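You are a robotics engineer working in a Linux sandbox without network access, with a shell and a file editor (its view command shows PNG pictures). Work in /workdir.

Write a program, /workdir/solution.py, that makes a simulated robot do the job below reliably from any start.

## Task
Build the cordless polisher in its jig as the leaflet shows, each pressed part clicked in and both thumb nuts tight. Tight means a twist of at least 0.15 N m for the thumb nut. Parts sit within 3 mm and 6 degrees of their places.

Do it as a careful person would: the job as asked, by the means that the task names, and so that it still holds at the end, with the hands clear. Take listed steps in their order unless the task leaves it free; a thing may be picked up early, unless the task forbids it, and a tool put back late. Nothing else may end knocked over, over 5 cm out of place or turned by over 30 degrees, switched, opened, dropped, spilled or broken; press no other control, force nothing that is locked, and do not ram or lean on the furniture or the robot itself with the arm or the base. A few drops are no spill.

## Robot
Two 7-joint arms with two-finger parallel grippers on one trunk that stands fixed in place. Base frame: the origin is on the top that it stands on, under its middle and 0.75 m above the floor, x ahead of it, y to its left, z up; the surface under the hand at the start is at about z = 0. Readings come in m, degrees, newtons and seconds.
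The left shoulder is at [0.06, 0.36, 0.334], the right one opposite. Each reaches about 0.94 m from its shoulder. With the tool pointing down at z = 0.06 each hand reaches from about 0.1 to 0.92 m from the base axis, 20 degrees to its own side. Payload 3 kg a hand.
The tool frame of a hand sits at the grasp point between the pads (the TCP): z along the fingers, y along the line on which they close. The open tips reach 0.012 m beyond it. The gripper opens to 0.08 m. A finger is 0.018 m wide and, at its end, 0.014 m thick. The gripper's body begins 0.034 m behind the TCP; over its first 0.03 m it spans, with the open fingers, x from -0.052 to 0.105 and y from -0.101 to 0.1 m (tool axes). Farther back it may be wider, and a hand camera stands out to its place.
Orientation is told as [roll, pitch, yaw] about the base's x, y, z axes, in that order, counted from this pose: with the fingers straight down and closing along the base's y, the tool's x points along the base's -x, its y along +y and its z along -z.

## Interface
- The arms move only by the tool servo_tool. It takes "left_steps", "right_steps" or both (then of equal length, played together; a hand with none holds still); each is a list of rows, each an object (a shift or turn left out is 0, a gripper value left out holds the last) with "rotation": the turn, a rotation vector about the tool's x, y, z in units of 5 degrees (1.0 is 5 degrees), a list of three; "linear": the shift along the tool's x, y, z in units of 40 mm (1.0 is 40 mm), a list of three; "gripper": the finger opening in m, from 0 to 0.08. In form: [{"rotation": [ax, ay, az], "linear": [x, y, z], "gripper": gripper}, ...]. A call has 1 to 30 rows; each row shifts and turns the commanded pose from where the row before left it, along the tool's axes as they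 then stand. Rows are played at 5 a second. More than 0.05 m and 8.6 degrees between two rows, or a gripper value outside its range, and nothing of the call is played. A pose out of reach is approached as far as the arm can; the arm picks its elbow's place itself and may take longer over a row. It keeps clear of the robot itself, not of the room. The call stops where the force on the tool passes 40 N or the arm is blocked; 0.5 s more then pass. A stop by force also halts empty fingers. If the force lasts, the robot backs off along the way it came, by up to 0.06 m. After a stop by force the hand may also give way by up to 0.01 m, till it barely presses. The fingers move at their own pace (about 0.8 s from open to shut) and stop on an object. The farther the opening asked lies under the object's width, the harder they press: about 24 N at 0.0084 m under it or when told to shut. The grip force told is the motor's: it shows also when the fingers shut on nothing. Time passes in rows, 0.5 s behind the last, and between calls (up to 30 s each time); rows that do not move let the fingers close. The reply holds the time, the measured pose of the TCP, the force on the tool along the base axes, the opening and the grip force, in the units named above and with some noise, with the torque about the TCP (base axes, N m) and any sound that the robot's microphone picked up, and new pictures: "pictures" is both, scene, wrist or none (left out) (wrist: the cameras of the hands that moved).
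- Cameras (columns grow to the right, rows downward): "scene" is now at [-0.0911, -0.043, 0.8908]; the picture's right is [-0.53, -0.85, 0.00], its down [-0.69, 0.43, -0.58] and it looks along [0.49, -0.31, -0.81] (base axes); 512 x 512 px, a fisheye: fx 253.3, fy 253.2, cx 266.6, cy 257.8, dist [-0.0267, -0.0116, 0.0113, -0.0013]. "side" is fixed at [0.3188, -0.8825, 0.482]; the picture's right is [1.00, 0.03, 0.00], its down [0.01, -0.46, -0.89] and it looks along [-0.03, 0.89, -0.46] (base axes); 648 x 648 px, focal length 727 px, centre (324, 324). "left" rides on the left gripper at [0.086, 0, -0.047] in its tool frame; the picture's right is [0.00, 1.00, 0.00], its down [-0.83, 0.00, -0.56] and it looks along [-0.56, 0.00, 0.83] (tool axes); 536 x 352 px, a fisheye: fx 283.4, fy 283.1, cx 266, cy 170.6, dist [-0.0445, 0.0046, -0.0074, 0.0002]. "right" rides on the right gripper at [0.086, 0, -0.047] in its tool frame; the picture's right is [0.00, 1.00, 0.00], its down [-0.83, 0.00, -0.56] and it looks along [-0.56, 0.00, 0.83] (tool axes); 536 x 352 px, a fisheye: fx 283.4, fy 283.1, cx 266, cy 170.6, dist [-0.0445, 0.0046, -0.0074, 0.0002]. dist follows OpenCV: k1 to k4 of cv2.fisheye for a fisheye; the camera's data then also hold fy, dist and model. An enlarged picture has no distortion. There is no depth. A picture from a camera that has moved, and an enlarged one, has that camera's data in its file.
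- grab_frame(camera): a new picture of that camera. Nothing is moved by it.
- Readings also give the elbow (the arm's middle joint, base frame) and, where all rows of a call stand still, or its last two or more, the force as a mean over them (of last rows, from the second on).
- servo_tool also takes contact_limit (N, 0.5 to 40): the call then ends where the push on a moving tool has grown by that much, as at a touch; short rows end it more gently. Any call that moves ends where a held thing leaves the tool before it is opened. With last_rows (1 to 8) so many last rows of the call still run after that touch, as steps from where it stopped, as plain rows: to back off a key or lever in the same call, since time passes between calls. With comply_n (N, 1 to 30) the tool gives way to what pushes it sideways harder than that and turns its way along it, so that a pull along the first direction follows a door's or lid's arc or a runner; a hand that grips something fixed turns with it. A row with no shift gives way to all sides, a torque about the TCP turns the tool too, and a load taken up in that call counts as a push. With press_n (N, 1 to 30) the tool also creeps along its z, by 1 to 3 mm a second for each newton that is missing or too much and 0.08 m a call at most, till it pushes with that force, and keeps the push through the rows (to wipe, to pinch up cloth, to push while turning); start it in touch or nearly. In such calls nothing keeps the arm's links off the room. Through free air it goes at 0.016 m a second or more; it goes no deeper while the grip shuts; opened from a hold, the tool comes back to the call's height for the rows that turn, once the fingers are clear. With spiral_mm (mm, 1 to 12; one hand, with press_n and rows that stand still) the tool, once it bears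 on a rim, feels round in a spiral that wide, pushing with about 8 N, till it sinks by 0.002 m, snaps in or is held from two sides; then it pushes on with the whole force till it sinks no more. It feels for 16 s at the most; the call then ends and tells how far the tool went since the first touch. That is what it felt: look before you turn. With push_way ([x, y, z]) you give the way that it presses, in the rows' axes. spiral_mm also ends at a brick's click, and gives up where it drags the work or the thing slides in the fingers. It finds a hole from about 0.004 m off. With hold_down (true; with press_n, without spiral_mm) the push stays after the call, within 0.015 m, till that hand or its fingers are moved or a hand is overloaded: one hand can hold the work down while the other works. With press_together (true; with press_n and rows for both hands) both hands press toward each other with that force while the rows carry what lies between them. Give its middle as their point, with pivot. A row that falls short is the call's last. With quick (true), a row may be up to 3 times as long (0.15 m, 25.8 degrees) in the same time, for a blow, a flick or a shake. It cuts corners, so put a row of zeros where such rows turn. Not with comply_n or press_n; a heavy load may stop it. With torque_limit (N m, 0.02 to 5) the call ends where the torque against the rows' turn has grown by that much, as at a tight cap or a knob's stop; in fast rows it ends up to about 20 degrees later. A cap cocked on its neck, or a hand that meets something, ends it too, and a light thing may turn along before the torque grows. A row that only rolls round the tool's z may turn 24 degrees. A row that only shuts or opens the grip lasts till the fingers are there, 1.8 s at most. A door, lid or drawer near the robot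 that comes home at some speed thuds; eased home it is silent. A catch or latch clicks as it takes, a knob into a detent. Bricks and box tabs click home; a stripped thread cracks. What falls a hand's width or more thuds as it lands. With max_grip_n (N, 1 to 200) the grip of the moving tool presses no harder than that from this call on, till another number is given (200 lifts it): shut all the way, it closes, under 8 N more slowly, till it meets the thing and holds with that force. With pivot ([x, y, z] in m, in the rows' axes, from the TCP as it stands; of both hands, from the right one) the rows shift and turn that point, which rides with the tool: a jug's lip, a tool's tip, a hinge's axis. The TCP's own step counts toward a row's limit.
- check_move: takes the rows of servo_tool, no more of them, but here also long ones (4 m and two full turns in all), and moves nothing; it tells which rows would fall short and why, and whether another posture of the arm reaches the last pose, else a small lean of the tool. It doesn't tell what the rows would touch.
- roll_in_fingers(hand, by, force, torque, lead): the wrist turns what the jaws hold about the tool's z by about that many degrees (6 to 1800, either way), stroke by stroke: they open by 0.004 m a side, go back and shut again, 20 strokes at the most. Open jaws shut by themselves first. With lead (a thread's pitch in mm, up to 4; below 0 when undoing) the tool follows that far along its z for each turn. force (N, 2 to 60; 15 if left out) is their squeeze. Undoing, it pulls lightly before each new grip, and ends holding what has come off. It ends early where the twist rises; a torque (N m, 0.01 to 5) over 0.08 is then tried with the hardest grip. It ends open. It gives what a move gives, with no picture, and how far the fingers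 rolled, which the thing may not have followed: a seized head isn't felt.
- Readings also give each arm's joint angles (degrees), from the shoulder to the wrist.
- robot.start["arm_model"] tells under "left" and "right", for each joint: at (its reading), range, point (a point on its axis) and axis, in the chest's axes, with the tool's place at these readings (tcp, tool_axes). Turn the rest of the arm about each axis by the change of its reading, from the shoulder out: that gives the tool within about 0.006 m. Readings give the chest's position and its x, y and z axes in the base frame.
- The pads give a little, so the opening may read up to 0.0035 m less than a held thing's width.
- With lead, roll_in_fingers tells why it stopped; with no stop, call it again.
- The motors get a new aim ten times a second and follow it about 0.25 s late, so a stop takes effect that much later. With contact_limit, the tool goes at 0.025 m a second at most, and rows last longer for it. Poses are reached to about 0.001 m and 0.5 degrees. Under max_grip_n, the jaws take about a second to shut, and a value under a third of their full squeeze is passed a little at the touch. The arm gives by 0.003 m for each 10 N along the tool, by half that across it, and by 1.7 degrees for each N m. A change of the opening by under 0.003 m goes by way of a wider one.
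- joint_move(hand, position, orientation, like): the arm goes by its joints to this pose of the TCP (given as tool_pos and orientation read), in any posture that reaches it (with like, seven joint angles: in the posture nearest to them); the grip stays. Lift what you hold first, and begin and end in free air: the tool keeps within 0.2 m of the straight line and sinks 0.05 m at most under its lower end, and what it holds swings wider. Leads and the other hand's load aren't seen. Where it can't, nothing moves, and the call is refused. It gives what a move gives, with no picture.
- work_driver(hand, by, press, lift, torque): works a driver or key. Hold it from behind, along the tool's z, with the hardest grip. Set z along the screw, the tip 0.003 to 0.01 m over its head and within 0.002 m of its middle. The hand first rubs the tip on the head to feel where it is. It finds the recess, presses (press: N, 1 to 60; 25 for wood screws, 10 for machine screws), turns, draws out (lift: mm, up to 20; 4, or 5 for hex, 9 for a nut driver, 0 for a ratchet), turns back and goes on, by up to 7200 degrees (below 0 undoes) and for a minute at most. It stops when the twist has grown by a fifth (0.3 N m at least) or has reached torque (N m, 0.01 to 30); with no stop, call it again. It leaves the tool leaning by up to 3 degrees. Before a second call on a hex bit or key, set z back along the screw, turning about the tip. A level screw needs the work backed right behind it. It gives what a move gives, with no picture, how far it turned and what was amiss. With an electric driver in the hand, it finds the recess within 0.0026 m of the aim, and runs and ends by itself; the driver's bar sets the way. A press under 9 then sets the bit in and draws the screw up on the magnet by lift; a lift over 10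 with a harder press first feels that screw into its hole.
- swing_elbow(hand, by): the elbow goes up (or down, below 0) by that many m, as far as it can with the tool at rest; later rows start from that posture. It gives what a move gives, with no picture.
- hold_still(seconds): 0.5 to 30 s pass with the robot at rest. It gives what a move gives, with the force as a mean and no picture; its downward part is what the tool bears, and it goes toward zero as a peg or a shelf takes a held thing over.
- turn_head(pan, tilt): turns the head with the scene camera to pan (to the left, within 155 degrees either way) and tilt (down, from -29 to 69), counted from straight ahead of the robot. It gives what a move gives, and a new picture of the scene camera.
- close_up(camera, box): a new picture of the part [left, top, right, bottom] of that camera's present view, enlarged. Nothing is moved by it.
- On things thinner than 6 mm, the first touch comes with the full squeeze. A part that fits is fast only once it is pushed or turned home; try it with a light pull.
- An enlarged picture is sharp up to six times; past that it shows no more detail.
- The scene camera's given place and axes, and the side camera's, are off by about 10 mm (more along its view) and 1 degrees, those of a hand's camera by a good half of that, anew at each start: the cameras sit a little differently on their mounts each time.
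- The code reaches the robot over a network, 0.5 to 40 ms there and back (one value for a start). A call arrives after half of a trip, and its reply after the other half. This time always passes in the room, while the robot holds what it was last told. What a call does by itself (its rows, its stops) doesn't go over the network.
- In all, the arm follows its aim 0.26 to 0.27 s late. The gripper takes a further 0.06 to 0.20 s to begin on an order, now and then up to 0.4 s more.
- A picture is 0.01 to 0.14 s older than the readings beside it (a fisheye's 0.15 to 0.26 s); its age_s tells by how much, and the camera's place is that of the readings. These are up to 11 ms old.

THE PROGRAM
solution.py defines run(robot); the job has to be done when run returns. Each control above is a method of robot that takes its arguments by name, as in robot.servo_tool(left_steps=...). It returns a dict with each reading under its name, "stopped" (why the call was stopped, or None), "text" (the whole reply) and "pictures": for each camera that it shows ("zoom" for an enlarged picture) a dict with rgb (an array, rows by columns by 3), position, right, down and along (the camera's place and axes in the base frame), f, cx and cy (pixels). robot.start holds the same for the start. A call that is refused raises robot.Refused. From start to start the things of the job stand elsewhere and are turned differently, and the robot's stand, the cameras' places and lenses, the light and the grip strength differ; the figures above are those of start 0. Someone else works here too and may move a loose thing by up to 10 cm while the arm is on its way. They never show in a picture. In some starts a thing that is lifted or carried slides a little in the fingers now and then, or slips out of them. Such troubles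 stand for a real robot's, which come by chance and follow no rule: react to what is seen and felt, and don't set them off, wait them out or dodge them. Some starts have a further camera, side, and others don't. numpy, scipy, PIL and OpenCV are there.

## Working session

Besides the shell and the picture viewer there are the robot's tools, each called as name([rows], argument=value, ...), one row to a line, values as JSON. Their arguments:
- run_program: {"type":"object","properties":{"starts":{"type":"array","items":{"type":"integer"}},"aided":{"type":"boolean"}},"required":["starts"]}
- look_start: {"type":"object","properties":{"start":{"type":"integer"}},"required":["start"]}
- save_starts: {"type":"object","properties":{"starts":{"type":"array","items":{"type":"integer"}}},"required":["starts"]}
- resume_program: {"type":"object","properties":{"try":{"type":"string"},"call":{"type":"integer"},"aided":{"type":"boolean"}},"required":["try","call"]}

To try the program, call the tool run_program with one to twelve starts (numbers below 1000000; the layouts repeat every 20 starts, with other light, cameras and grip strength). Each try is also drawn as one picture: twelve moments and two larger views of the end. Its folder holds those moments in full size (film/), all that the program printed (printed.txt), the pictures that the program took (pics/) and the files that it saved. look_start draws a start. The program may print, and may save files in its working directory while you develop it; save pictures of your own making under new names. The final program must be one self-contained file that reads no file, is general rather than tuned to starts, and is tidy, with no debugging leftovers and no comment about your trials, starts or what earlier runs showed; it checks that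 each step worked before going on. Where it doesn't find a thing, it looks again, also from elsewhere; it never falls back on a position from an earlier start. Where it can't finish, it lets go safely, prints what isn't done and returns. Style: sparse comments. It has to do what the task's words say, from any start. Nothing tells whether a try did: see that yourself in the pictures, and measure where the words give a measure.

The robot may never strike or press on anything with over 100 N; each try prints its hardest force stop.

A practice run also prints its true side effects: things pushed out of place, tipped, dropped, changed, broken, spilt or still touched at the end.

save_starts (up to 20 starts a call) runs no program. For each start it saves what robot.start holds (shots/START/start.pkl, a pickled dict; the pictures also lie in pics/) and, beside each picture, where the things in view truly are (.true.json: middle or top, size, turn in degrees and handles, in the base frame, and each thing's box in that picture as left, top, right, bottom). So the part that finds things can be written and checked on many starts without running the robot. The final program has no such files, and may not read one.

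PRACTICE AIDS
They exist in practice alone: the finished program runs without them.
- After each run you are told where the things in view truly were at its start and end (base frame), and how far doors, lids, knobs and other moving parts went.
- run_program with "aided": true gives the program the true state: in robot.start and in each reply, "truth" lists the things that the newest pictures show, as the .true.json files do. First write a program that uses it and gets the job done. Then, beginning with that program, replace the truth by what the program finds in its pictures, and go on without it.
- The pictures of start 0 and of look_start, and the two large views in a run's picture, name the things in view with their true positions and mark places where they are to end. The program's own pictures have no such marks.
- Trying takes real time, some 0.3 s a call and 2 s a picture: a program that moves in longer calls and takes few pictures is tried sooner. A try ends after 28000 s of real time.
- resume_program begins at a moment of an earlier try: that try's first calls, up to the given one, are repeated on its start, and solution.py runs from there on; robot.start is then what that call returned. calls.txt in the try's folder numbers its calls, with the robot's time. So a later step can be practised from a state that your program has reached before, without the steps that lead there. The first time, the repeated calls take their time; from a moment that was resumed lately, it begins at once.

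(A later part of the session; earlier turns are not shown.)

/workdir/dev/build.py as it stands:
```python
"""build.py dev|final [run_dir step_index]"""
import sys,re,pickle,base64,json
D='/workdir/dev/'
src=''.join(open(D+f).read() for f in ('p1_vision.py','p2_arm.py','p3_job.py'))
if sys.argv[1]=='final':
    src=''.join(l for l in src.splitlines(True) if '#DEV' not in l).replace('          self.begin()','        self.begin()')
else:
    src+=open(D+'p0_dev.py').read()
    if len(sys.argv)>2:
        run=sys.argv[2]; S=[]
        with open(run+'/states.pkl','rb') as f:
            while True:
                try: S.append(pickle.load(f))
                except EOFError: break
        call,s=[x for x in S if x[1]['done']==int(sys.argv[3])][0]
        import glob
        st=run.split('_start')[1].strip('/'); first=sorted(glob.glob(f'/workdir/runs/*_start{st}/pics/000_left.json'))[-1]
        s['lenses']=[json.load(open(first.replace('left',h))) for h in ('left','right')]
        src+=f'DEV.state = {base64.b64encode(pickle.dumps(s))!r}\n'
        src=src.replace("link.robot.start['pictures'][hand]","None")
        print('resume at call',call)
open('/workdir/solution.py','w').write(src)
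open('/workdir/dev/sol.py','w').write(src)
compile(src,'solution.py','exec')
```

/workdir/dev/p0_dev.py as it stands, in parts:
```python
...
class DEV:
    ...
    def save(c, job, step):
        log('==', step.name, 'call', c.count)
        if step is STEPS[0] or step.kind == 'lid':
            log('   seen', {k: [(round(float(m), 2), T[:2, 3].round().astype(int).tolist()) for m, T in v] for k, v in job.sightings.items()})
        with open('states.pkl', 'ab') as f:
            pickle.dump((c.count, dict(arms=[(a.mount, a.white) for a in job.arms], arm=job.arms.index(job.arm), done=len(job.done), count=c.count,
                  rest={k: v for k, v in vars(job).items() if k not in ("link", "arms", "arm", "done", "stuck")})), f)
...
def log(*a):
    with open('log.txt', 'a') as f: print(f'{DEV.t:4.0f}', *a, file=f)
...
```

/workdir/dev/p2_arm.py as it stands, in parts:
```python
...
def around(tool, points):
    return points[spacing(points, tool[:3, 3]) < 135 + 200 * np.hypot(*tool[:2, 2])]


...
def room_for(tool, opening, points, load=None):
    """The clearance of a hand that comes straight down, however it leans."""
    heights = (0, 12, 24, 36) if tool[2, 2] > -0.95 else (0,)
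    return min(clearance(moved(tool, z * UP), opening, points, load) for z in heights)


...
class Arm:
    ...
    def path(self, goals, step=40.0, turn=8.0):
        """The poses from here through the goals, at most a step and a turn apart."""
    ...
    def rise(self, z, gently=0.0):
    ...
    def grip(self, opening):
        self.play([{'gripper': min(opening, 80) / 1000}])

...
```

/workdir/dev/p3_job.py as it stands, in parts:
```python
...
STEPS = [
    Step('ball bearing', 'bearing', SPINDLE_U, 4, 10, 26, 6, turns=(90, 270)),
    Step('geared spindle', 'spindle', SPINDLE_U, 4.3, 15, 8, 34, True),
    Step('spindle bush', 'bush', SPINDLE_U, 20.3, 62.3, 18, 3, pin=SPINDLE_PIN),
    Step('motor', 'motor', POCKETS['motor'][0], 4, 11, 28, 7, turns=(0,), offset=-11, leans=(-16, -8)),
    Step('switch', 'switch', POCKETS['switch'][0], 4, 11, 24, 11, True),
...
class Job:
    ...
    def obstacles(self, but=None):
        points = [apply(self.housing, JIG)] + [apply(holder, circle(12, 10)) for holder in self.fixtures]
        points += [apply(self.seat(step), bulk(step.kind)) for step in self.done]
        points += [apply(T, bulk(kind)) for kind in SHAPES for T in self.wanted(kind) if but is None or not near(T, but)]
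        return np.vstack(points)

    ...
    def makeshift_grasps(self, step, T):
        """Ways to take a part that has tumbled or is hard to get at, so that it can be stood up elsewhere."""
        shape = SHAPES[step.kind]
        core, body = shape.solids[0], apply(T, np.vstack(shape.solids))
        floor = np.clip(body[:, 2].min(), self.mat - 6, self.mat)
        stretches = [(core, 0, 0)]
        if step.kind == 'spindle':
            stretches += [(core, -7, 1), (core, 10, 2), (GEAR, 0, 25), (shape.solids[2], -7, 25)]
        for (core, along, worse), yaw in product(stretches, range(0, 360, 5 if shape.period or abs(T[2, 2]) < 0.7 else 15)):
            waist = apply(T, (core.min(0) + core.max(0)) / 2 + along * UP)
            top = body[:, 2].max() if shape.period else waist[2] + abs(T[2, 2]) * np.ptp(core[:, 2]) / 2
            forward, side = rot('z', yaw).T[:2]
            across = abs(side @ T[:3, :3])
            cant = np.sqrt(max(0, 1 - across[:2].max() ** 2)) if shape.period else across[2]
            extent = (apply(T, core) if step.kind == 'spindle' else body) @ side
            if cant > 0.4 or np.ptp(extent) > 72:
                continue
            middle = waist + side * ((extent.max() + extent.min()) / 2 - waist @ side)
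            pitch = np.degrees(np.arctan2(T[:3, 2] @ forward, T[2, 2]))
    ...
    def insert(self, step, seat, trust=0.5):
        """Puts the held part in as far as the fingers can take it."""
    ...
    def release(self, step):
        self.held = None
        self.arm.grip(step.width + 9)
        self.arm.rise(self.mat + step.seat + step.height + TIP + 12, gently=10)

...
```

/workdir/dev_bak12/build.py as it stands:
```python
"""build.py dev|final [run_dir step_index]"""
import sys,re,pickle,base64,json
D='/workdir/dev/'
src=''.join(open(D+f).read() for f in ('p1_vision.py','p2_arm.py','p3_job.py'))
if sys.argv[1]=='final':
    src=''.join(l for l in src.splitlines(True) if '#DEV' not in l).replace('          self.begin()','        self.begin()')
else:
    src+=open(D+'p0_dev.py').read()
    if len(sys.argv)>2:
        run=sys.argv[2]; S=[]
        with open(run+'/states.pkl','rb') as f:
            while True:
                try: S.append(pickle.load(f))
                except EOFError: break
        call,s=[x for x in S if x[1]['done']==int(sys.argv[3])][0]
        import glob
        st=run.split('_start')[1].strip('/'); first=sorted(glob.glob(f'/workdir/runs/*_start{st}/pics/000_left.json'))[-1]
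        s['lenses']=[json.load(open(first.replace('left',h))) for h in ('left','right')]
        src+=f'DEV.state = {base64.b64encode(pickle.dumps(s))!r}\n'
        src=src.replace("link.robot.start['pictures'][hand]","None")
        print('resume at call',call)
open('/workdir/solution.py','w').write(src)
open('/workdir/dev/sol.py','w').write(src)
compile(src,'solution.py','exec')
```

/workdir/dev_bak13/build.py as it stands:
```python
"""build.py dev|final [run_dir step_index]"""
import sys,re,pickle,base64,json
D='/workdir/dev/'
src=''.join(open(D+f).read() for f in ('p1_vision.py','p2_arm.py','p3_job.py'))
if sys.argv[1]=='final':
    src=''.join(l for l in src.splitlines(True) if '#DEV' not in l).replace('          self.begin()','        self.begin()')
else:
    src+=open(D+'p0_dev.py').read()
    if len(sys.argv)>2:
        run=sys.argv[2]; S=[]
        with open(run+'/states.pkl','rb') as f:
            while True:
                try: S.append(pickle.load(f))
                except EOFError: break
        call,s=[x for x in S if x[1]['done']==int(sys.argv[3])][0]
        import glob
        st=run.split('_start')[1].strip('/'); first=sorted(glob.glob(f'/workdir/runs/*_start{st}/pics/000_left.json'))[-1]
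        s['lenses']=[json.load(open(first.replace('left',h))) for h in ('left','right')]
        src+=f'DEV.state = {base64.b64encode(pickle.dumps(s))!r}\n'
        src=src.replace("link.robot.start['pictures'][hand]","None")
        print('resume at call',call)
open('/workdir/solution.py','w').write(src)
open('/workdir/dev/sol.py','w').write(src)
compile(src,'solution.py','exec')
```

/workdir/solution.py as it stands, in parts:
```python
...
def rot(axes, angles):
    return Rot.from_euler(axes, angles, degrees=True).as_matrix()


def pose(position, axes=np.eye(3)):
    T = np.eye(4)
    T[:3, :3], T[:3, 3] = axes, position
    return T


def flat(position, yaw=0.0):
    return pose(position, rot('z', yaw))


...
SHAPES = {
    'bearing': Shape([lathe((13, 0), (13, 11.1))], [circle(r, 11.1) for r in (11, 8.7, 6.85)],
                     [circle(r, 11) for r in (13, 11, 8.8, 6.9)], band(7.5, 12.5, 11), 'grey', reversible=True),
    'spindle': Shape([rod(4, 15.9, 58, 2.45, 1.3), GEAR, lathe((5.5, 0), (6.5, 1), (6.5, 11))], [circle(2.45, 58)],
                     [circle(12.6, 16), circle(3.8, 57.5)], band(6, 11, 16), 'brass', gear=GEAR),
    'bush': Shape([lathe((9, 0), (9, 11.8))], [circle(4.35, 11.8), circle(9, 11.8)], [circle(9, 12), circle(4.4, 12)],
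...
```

View /workdir/runs/055_start90/film.png

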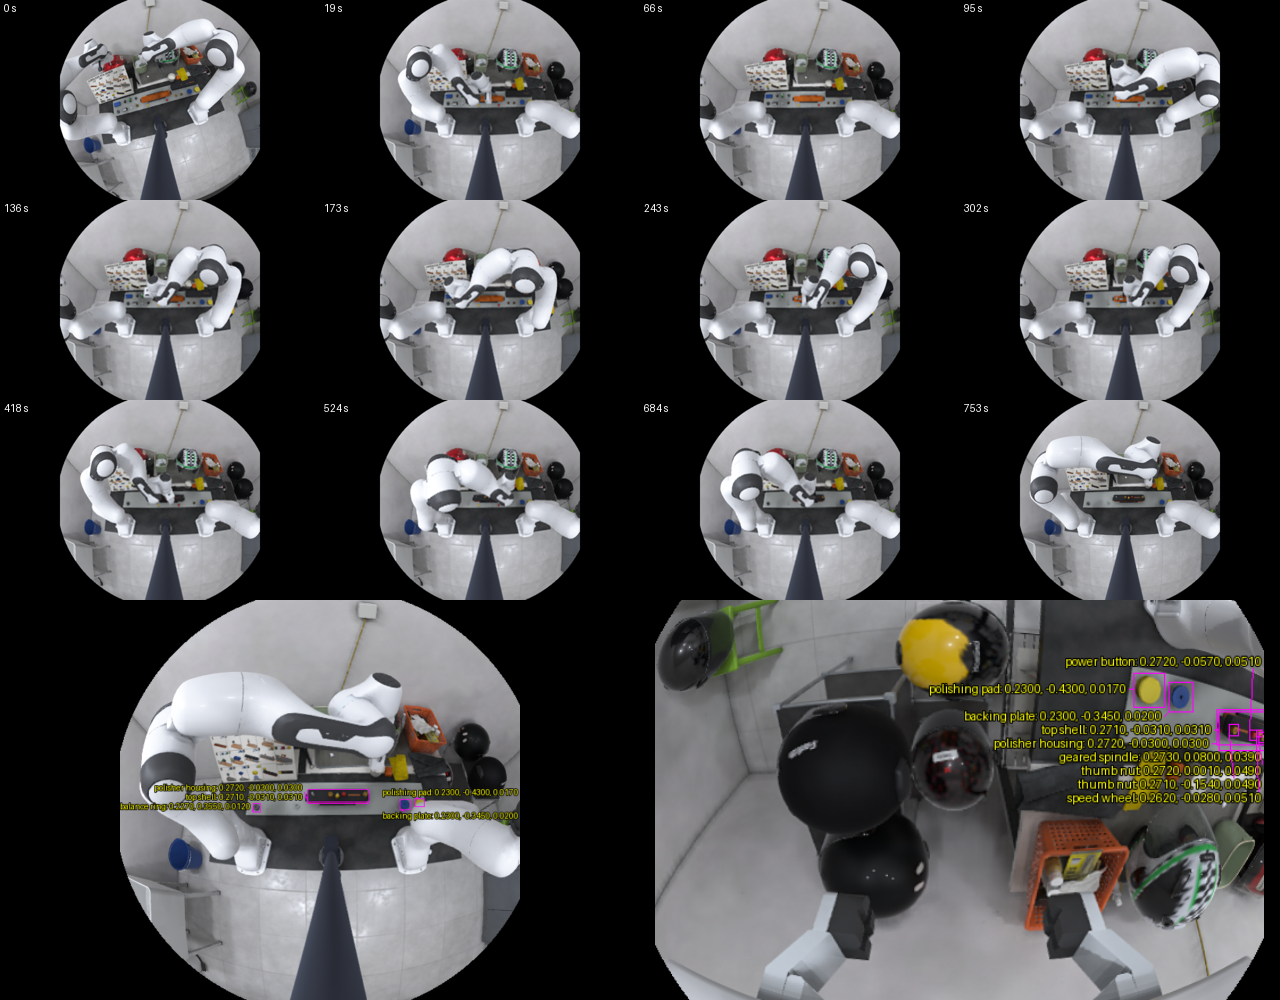

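```bash
cd /workdir/runs/055_start90/pics; python - <<'E'
from PIL import Image
fs=['515','525','547','551','554','557','559','568','571','574']
W=Image.new('RGB',(5*320,2*320))
for i,f in enumerate(fs):
    im=Image.open(f+'_zoom.png').convert('RGB'); im.thumbnail((320,320)); W.paste(im,(i%5*320,i//5*320))
W.save('/tmp/m90.png')
E
cat 547_zoom.json | head -c 900; cd /workdir/dev; sed -n 316,376p p3_job.py; grep -n "def room_for" -A28 p2_arm.py p1_vision.py; grep -n "'wheel'\|'button'" p1_vision.py
```

```text
{"position": [0.2724, 0.0528, 0.1912], "right": [1.0, 0.0062, 0.0014], "down": [0.0043, -0.8306, 0.5568], "along": [0.0047, -0.5568, -0.8306], "f": 1639.5, "cx": 304.3, "cy": 374.5, "age_s": 0.194}        origin = view.camera[:3, 3]
        middle = np.r_[origin[:2] + line[:2, 0] * 0.55 * origin[2], self.mat]
        return [(kind, merit, T) for kind in kinds for merit, T in find(view, kind, middle, 0.7 * origin[2])
                if -175 < T[0, 3] - self.housing[0, 3] < MAT_EDGE + 10]

    def taken(self, kind, merit, T):
        """Whether a spot is known to hold something else."""
        others = [self.seat(step) for step in self.done if abs(self.seat(step)[2, 3] - T[2, 3]) < 8 and step.kind != 'lid']
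        others += [other for known in self.sightings.values() for better, other in known if better >= merit]
        return any(near(T, other) for other in others + self.fixtures * (kind != 'spindle'))

    def remember(self, kind, merit, T):
        """Each spot is taken for the part that it looks most like."""
        if merit >= LIKELY and not self.taken(kind, merit, T):
            self.forget(T)
            self.sightings[kind] = sorted(self.sightings[kind] + [(merit, T)], key=lambda known: -known[0])

    def forget(self, T):
        for known in self.sightings.values():
            known[:] = [(merit, other) for merit, other in known if not near(T, other)]

    def sure_of(self, kind):
        return sum(merit > SURE for merit, _ in self.sightings[kind]) >= sum(step.kind == kind for step in STEPS)

    def wanted(self, kind):
        return [T for _, T in self.sightings[kind][:sum(s.kind == kind and s not in self.done for s in STEPS)]]

    def afloat(self, kind, T):
        """Whether nothing is known to bear a part in this pose."""
        body, points = apply(T, bulk(kind)), self.obstacles(T)
        under = points[spacing(points, body.mean(0)) < spacing(body, body.mean(0)).max() + 3]
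        return not self.mat - 9 < body[:, 2].min() < under[:, 2].max(initial=self.mat) + 3

    def views_of(self, target, radius):
        arm = self.arm
        for twist, lean in ((10, 0), (100, 0), (55, 0), (-40, -20), (40, -20), (0, -35), (145, 0)):
            view = self.view_of(target, radius, arm.side * (arm.bearing(target) + twist), lean)
            if view:
                yield view

    def hunt(self, step, place, reach):
        """Looks at a place from several sides for a part that may lie anyhow. Gives the best (merit, pose)."""
        self.use(self.arms_for(place)[0])
        kind, seat, shape, levels = step.kind, self.seat(step), SHAPES[step.kind], [0]
        if spacing(apply(self.housing, JIG), place).min() < reach:
            levels += [RIM_Z] + [LID_Z] * (step.seat >= RIM_Z)
        target = np.r_[place[:2], self.mat + 10 + np.mean(levels)]
        tag('hunt', step.kind, target)  #DEV
        stations = self.views_of(target, reach + 15 + 60 * (kind == 'lid'))
        views = list(islice(stations, 2))
        if len(views) < 2:
            return 0.0, seat
        built = [self.seat(other) for other in self.done if other.u != step.u and other.kind != 'lid']

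        def rated(found):
            merit, T = found
            doubtful = any(near(T, other) for other in built) or self.afloat(kind, T)
            if merit > 0.45: log('     cand', round(merit, 2), desc(T), 'tilt %.1f' % tilt(T), 'doubt' * int(doubtful), 'taken' * self.taken(kind, merit, T))  #DEV
            known = self.taken(kind, merit, T) or any(near(T, other) for other in self.wanted(kind))
            return 0.0 if known else merit - 0.25 * doubtful, T
        expected = [moved(seat, rise * UP) for rise in np.arange(0, step.entry - step.seat + 2, 2)]
p2_arm.py:41:def room_for(tool, opening, points, load=None):
p2_arm.py-42-    """The clearance of a hand that comes straight down, however it leans."""
p2_arm.py-43-    heights = (0, 12, 24, 36) if tool[2, 2] > -0.95 else (0,)
p2_arm.py-44-    return min(clearance(moved(tool, z * UP), opening, points, load) for z in heights)
p2_arm.py-45-
p2_arm.py-46-
p2_arm.py-47-class Link:
p2_arm.py-48-    """The robot, its latest readings and what it has heard."""
p2_arm.py-49-
p2_arm.py-50-    def __init__(self, robot):
p2_arm.py-51-        self.robot, self.reply = robot, dict(robot.start)
p2_arm.py-52-        self.events = set()
p2_arm.py-53-
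p2_arm.py-54-    def __call__(self, control, **arguments):
p2_arm.py-55-        DEV.count += 1  #DEV
p2_arm.py-56-        try:
p2_arm.py-57-            reply = getattr(self.robot, control)(**arguments)
p2_arm.py-58-        except self.robot.Refused as refusal:
p2_arm.py-59-            raise Trouble(f'{control} was refused: {refusal}')
p2_arm.py-60-        self.reply.update(reply)
p2_arm.py-61-        for line in reply['text'].splitlines():
p2_arm.py-62-            if line.startswith('heard'):
p2_arm.py-63-                self.events.update(sound for sound in ('snap', 'pop') if sound in line)
p2_arm.py-64-        if 'left the tool' in (reply['stopped'] or ''):
p2_arm.py-65-            self.events.add('left the tool')
p2_arm.py-66-        DEV.note(self, control, arguments, reply)  #DEV
p2_arm.py-67-        return reply
p2_arm.py-68-
p2_arm.py-69-    def noticed(self, event):
218:    'button': Shape([rod(8.4, 0.3, 12.4, 6.8, 1.5)], [circle(6.8, 12.4), circle(3.2, 0), circle(8.4, 0)],
220:    'wheel': Shape([rod(8, 0.2, 11, 7.05, 2.1)], [circle(3.2, 0)], [circle(7.5, 10.5)], band(1.5, 6, 11), 'yellow'),
580:    if found and kind in ('button', 'wheel', 'pad'):
```

View /tmp/m90.png

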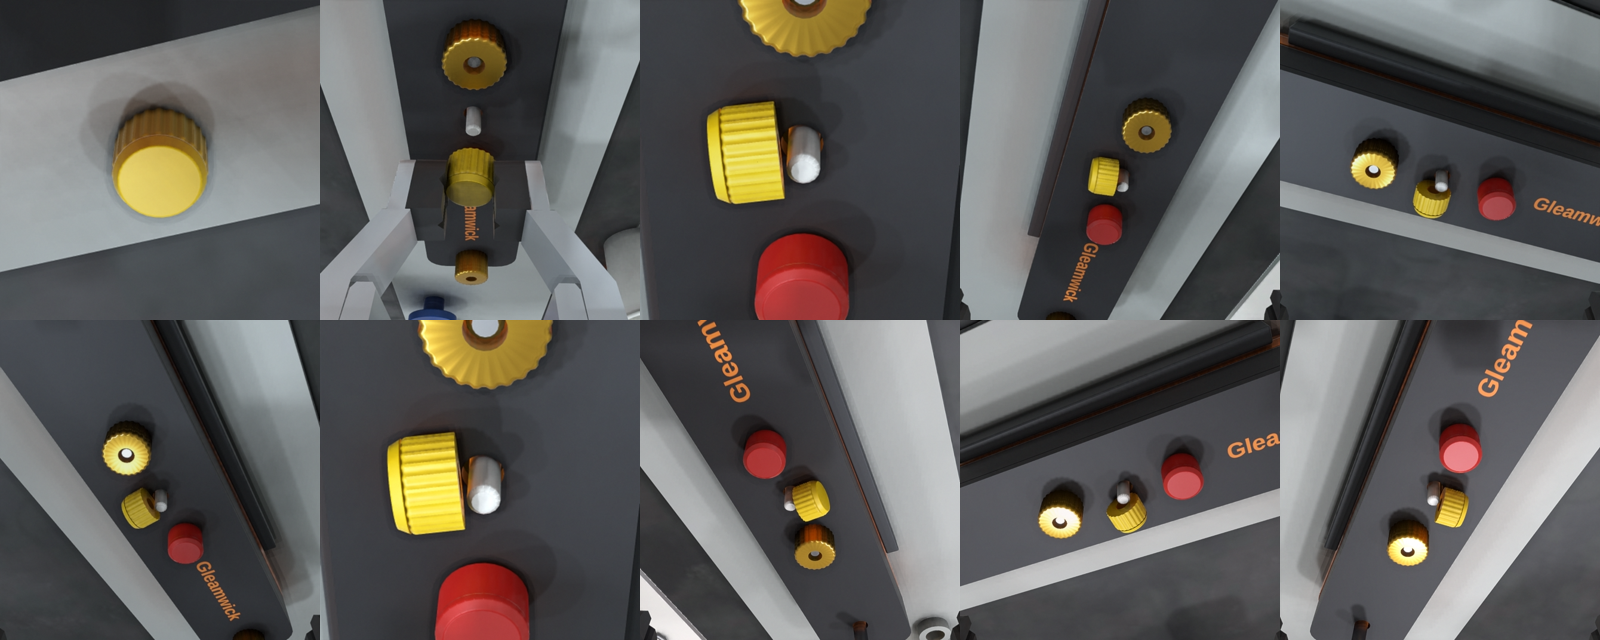

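```bash
cd /workdir/runs/055_start83/pics; python - <<'E'
from PIL import Image
import glob, json, numpy as np
sel=[]
for f in sorted(glob.glob('*_zoom.png'), key=lambda f:int(f.split('_')[0]))[-32:-12]:
    sel.append(f)
W=Image.new('RGB',(7*230,3*230))
for i,f in enumerate(sel):
    im=Image.open(f).convert('RGB'); im.thumbnail((230,230)); W.paste(im,(i%7*230,i//7*230))
W.save('/tmp/m83.png'); print(sel)
E
cd /workdir/dev; python - <<'E'
def r(a, b, n=1):
    global s
    assert s.count(a) == n, (a, s.count(a))
    s = s.replace(a, b)
s = open('p3_job.py').read()
r("""(shape.solids[2], -7, 25)]
""", """(shape.solids[2], -7, 25)]
        elif abs(T[2, 2]) < 0.7:
            stretches += [(core, along, 2 * abs(along)) for along in (-8.5, -5, 5, 8.5)]
""")
r("        self.arm.grip(step.width + 9)\n        self.arm.rise(self.mat", "        self.arm.grip(step.width + (20 if step.cap else 9))\n        self.arm.rise(self.mat")
open('p3_job.py', 'w').write(s)
E
cd /workdir; python dev/build.py final
cat > /tmp/t.py <<'E'
import sys,time; sys.path.insert(0,'/workdir')
from solution import *
j=Job.__new__(Job); j.housing=flat([272,-30,6],90); j.fixtures=[]; j.sightings={k:[] for k in SHAPES}
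for n,c,sg in ((11,[262,-28,51],-1),(11,[282,-30,51],1),(11,[263,-33,51],-1),(10,[262,-57,51],-1)):
    st=STEPS[n]; j.done=STEPS[:n]
    R=rot('y',90*sg); T=pose(np.array(c)-R[:,2]*st.height/2,R)
    t=time.time(); pts=j.obstacles(T); out=[]
    for (cost,tool,w,poor),spare in product(j.makeshift_grasps(st,T),(14,8)):
        room=room_for(tool,w+spare,around(tool,pts))
        if room>0.8: out.append((round(cost+max(0,7-room,14-4*room)+(14-spare)/3,1),round(room,1),tool[:3,3].round(1).tolist(),tool[:3,2].round(2).tolist(),tool[:3,0].round(2).tolist(),spare))
    out.sort(); print(st.kind,len(out),'%.1fs'%(time.time()-t)); [print('  ',*o) for o in out[:4]]
E
python /tmp/t.py; sed -n 15,45p dev/p2_arm.py; grep -n "def stair" -A42 dev/p2_arm.py; grep -n "def grip" -A12 dev/p2_arm.py
```

```text
['462_zoom.png', '471_zoom.png', '508_zoom.png', '512_zoom.png', '516_zoom.png', '522_zoom.png', '559_zoom.png', '561_zoom.png', '565_zoom.png', '572_zoom.png', '700_zoom.png', '703_zoom.png', '708_zoom.png', '712_zoom.png', '719_zoom.png', '745_zoom.png', '768_zoom.png', '772_zoom.png', '783_zoom.png', '798_zoom.png']
wheel 13 3.3s
   45.0 0.9 [253.4, -28.0, 60.0] [-0.26, 0.0, -0.97] [-0.97, 0.0, 0.26] 14
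   45.7 1.3 [253.4, -28.0, 60.0] [-0.26, 0.0, -0.97] [-0.97, 0.0, 0.26] 8
   49.5 1.4 [253.4, -28.0, 60.0] [-0.5, 0.0, -0.87] [-0.87, 0.0, 0.5] 14
   50.6 1.6 [253.4, -28.0, 60.0] [-0.5, 0.0, -0.87] [-0.87, 0.0, 0.5] 8
wheel 13 3.2s
   44.0 1.7 [290.6, -30.0, 60.0] [0.26, -0.0, -0.97] [0.97, -0.0, 0.26] 8
   44.6 1.0 [290.6, -30.0, 60.0] [0.26, -0.0, -0.97] [0.97, -0.0, 0.26] 14
   48.9 2.0 [290.6, -30.0, 60.0] [0.5, -0.0, -0.87] [0.87, -0.0, 0.5] 8
   49.3 1.4 [290.6, -30.0, 60.0] [0.5, -0.0, -0.87] [0.87, -0.0, 0.5] 14
wheel 10 3.2s
   46.1 1.2 [254.4, -33.0, 60.0] [-0.26, 0.0, -0.97] [-0.97, 0.0, 0.26] 8
   50.3 1.2 [254.4, -33.0, 60.0] [-0.5, 0.0, -0.87] [-0.87, 0.0, 0.5] 14
   51.3 1.4 [254.4, -33.0, 60.0] [-0.5, 0.0, -0.87] [-0.87, 0.0, 0.5] 8
   58.6 0.9 [254.4, -33.0, 60.0] [-0.17, 0.0, -0.98] [0.98, -0.0, -0.17] 8
button 557 3.0s
   19.2 2.1 [261.9, -57.2, 60.0] [0.4, 0.14, -0.91] [-0.85, -0.31, -0.42] 14
   19.3 3.4 [261.9, -57.2, 60.0] [0.17, 0.04, -0.98] [-0.95, -0.25, -0.17] 14
   19.6 2.5 [261.9, -57.2, 60.0] [0.32, 0.12, -0.94] [-0.88, -0.32, -0.34] 14
   20.5 1.9 [261.9, -57.2, 60.0] [0.47, 0.17, -0.87] [-0.81, -0.3, -0.5] 14

def hang(tool, points=None):
    """How far the hand, or points that it holds, reach down under the TCP."""
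    if points is None:
        points = [[x, 0, -above] for behind, ahead, _, above in HAND_BOXES + [(9, 9, 0, -TIP)] for x in (-behind, ahead)]
    return float(-(points @ tool[2, :3]).min())


def around(tool, points):
    return points[spacing(points, tool[:3, 3]) < 135 + 200 * np.hypot(*tool[:2, 2])]


def clearance(tool, opening, points, load=None):
    """The least distance, up to 12, from the hand with its load, or from their way down, to any of the points."""
    bottom = tool[2, 3] - max(hang(tool), hang(tool, load))
    x, y, z = apply(np.linalg.inv(tool), points[points[:, 2] > bottom - 12]).T
    y = abs(y)
    boxes = [(b, a, -w, w, -above) for b, a, w, above in HAND_BOXES]
    boxes += [(w, w, opening / 2, opening / 2 + t, end) for w, t, end in ((9, 15, TIP), (10, 20, -4), (11, 27, -16))]
    if load is not None:
        boxes.append((-load[:, 0].min(), load[:, 0].max(), 0, abs(load[:, 1]).max(), load[:, 2].max()))
    gaps = [np.linalg.norm(np.maximum([np.maximum(-behind - x, x - ahead), np.maximum(near - y, y - far), z - end], 0), axis=0)
            for behind, ahead, near, far, end in boxes]
    return float(np.min(gaps, initial=12))


def room_for(tool, opening, points, load=None):
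    """The clearance of a hand that comes straight down, however it leans."""
    heights = (0, 12, 24, 36) if tool[2, 2] > -0.95 else (0,)
    return min(clearance(moved(tool, z * UP), opening, points, load) for z in heights)

187:    def stair(self, shift):
188-        """A fine step. The arm heeds none under a millimetre, and it wavers least in a call that lets it comply."""
189-        self.play([{'linear': (shift @ self.tool[:3, :3] / 40).tolist()}], comply_n=30)
190-        log('      creep', self.tool[:3, 3], self.reading('force'))  #DEV
191-
192-    def home_in(self, place, point):
193-        """Brings a point of the tool to a place just under it, more exactly than settle does."""
194-        for tries in range(7):
195-            off = place - apply(self.tool, point)
196-            log('      home in', off)  #DEV
197-            if abs(off).max() < 0.15 + 0.05 * tries or self.push > 3:
198-                return
199-            self.stair(off * (0.6 if tries else 1) + 1.5 * UP)
200-            self.stair(-1.5 * UP)
201-
202-    def feel_for_hole(self):
203-        before = self.tool
204-        self.play([{}] * 5, press_n=6, spiral_mm=3, push_way=(-before[2, :3]).tolist())
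205-        *aside, rise = (self.tool - before)[:3, 3]
206-        log('   SPIRAL', (self.tool - before)[:3, 3])  #DEV
207-        if np.hypot(*aside) > 4.5 and not (rise < -4 and 'snap' in self.link.events):
208-            raise Trouble('the hand slid off while feeling for the hole')
209-
210-    def sweep(self, shift):
211-        """Moves sideways, pressing down lightly, with a grip so slack that what is held can turn in it."""
212-        try:
213-            self.play([{'gripper': 0}, {}, {}], max_grip_n=4)
214-            self.play([{}] * 2 + self.rows([moved(self.tool, shift)], 2), press_n=3, push_way=(-self.tool[2, :3]).tolist())
215-        finally:
216-            self.play([{'gripper': (self.gap + 12) / 1000}], max_grip_n=200)
217-
218-    def rise(self, z, gently=0.0):
219-        height = z - self.tool[2, 3]
220-        if height > 1:
221-            gently = min(gently, height)
222-            self.play(self.plumb(-gently, 5) + self.plumb(gently - height, 30))
223-        height, way = z - self.tool[2, 3], (self.over_work(z) - self.tool)[:3, 3] * [1, 1, 0]
224-        if height > 10:  # folded up or stretched out, the arm only gets higher on a slant
225-            log('   SLANT', self.tool[:3, 3], height)  #DEV
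226-            self.play(self.rows([moved(self.tool, height * (UP + 0.7 * way / max(np.linalg.norm(way), 1)))], 20))
227-
228-    def grip(self, opening):
229-        self.play([{'gripper': min(opening, 80) / 1000}])
228:    def grip(self, opening):
229-        self.play([{'gripper': min(opening, 80) / 1000}])
230-
231-    def holds(self, width):
232-        return abs(self.gap - width + 1) < 4 and self.reading('gripper_force') > 3
233-
234-    def swing(self, T, like):
235-        orientation = Rot.from_matrix(T[:3, :3] @ DOWN).as_euler('xyz', degrees=True).tolist()
236-        for tries_left in (2, 1, 0):
237-            try:
238-                return self.link('joint_move', hand=self.hand, position=(T[:3, 3] / 1000).tolist(),
239-                                 orientation=orientation, like=like)
240-            except Trouble as trouble:
```

View /tmp/m83.png

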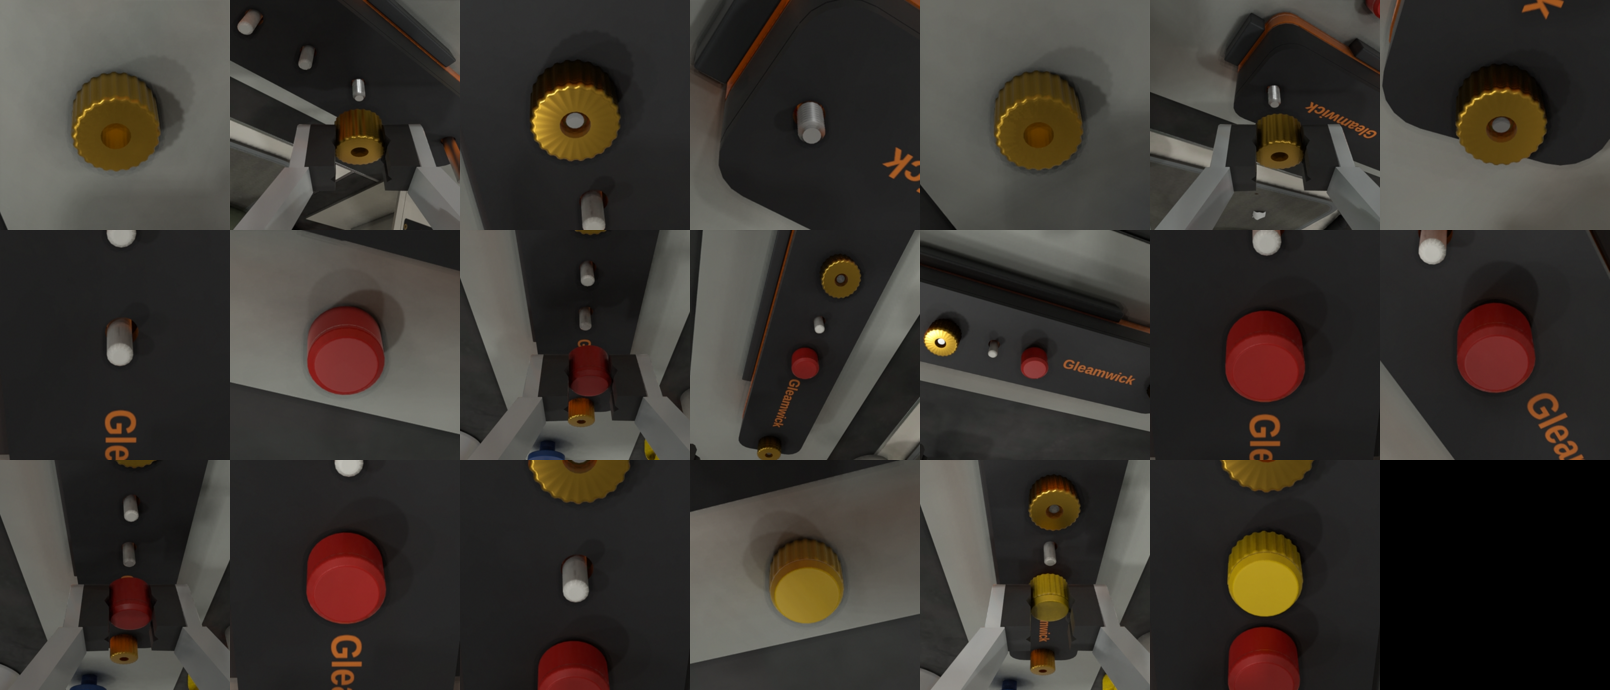

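```bash
cd /workdir; sed -i 's/for along in (-8.5, -5, 5, 8.5)\]/for along in (-10, -8, -5, 5, 8, 10)]/' dev/p3_job.py; python dev/build.py final; python /tmp/t.py | head -10; grep -c "DEV\|log(" solution.py; cp -r dev dev_bak14
```

```text
wheel 40 4.4s
   39.4 1.3 [251.9, -28.0, 57.0] [0.0, 0.0, -1.0] [-1.0, 0.0, 0.0] 14
   40.1 1.0 [251.9, -28.0, 57.0] [0.17, 0.0, -0.98] [-0.98, 0.0, -0.17] 8
   40.3 1.6 [251.9, -28.0, 57.0] [0.0, 0.0, -1.0] [-1.0, 0.0, 0.0] 8
   42.4 2.4 [251.9, -28.0, 60.0] [-0.26, 0.0, -0.97] [-0.97, 0.0, 0.26] 14
wheel 49 4.3s
   38.8 0.9 [292.1, -30.0, 57.0] [-0.17, 0.0, -0.98] [0.98, -0.0, -0.17] 14
   39.0 1.4 [292.1, -30.0, 57.0] [0.0, 0.0, -1.0] [1.0, -0.0, 0.0] 14
   39.6 1.8 [292.1, -30.0, 57.0] [0.0, 0.0, -1.0] [1.0, -0.0, 0.0] 8
   40.1 1.0 [292.1, -30.0, 57.0] [-0.17, 0.0, -0.98] [0.98, -0.0, -0.17] 8
0
```

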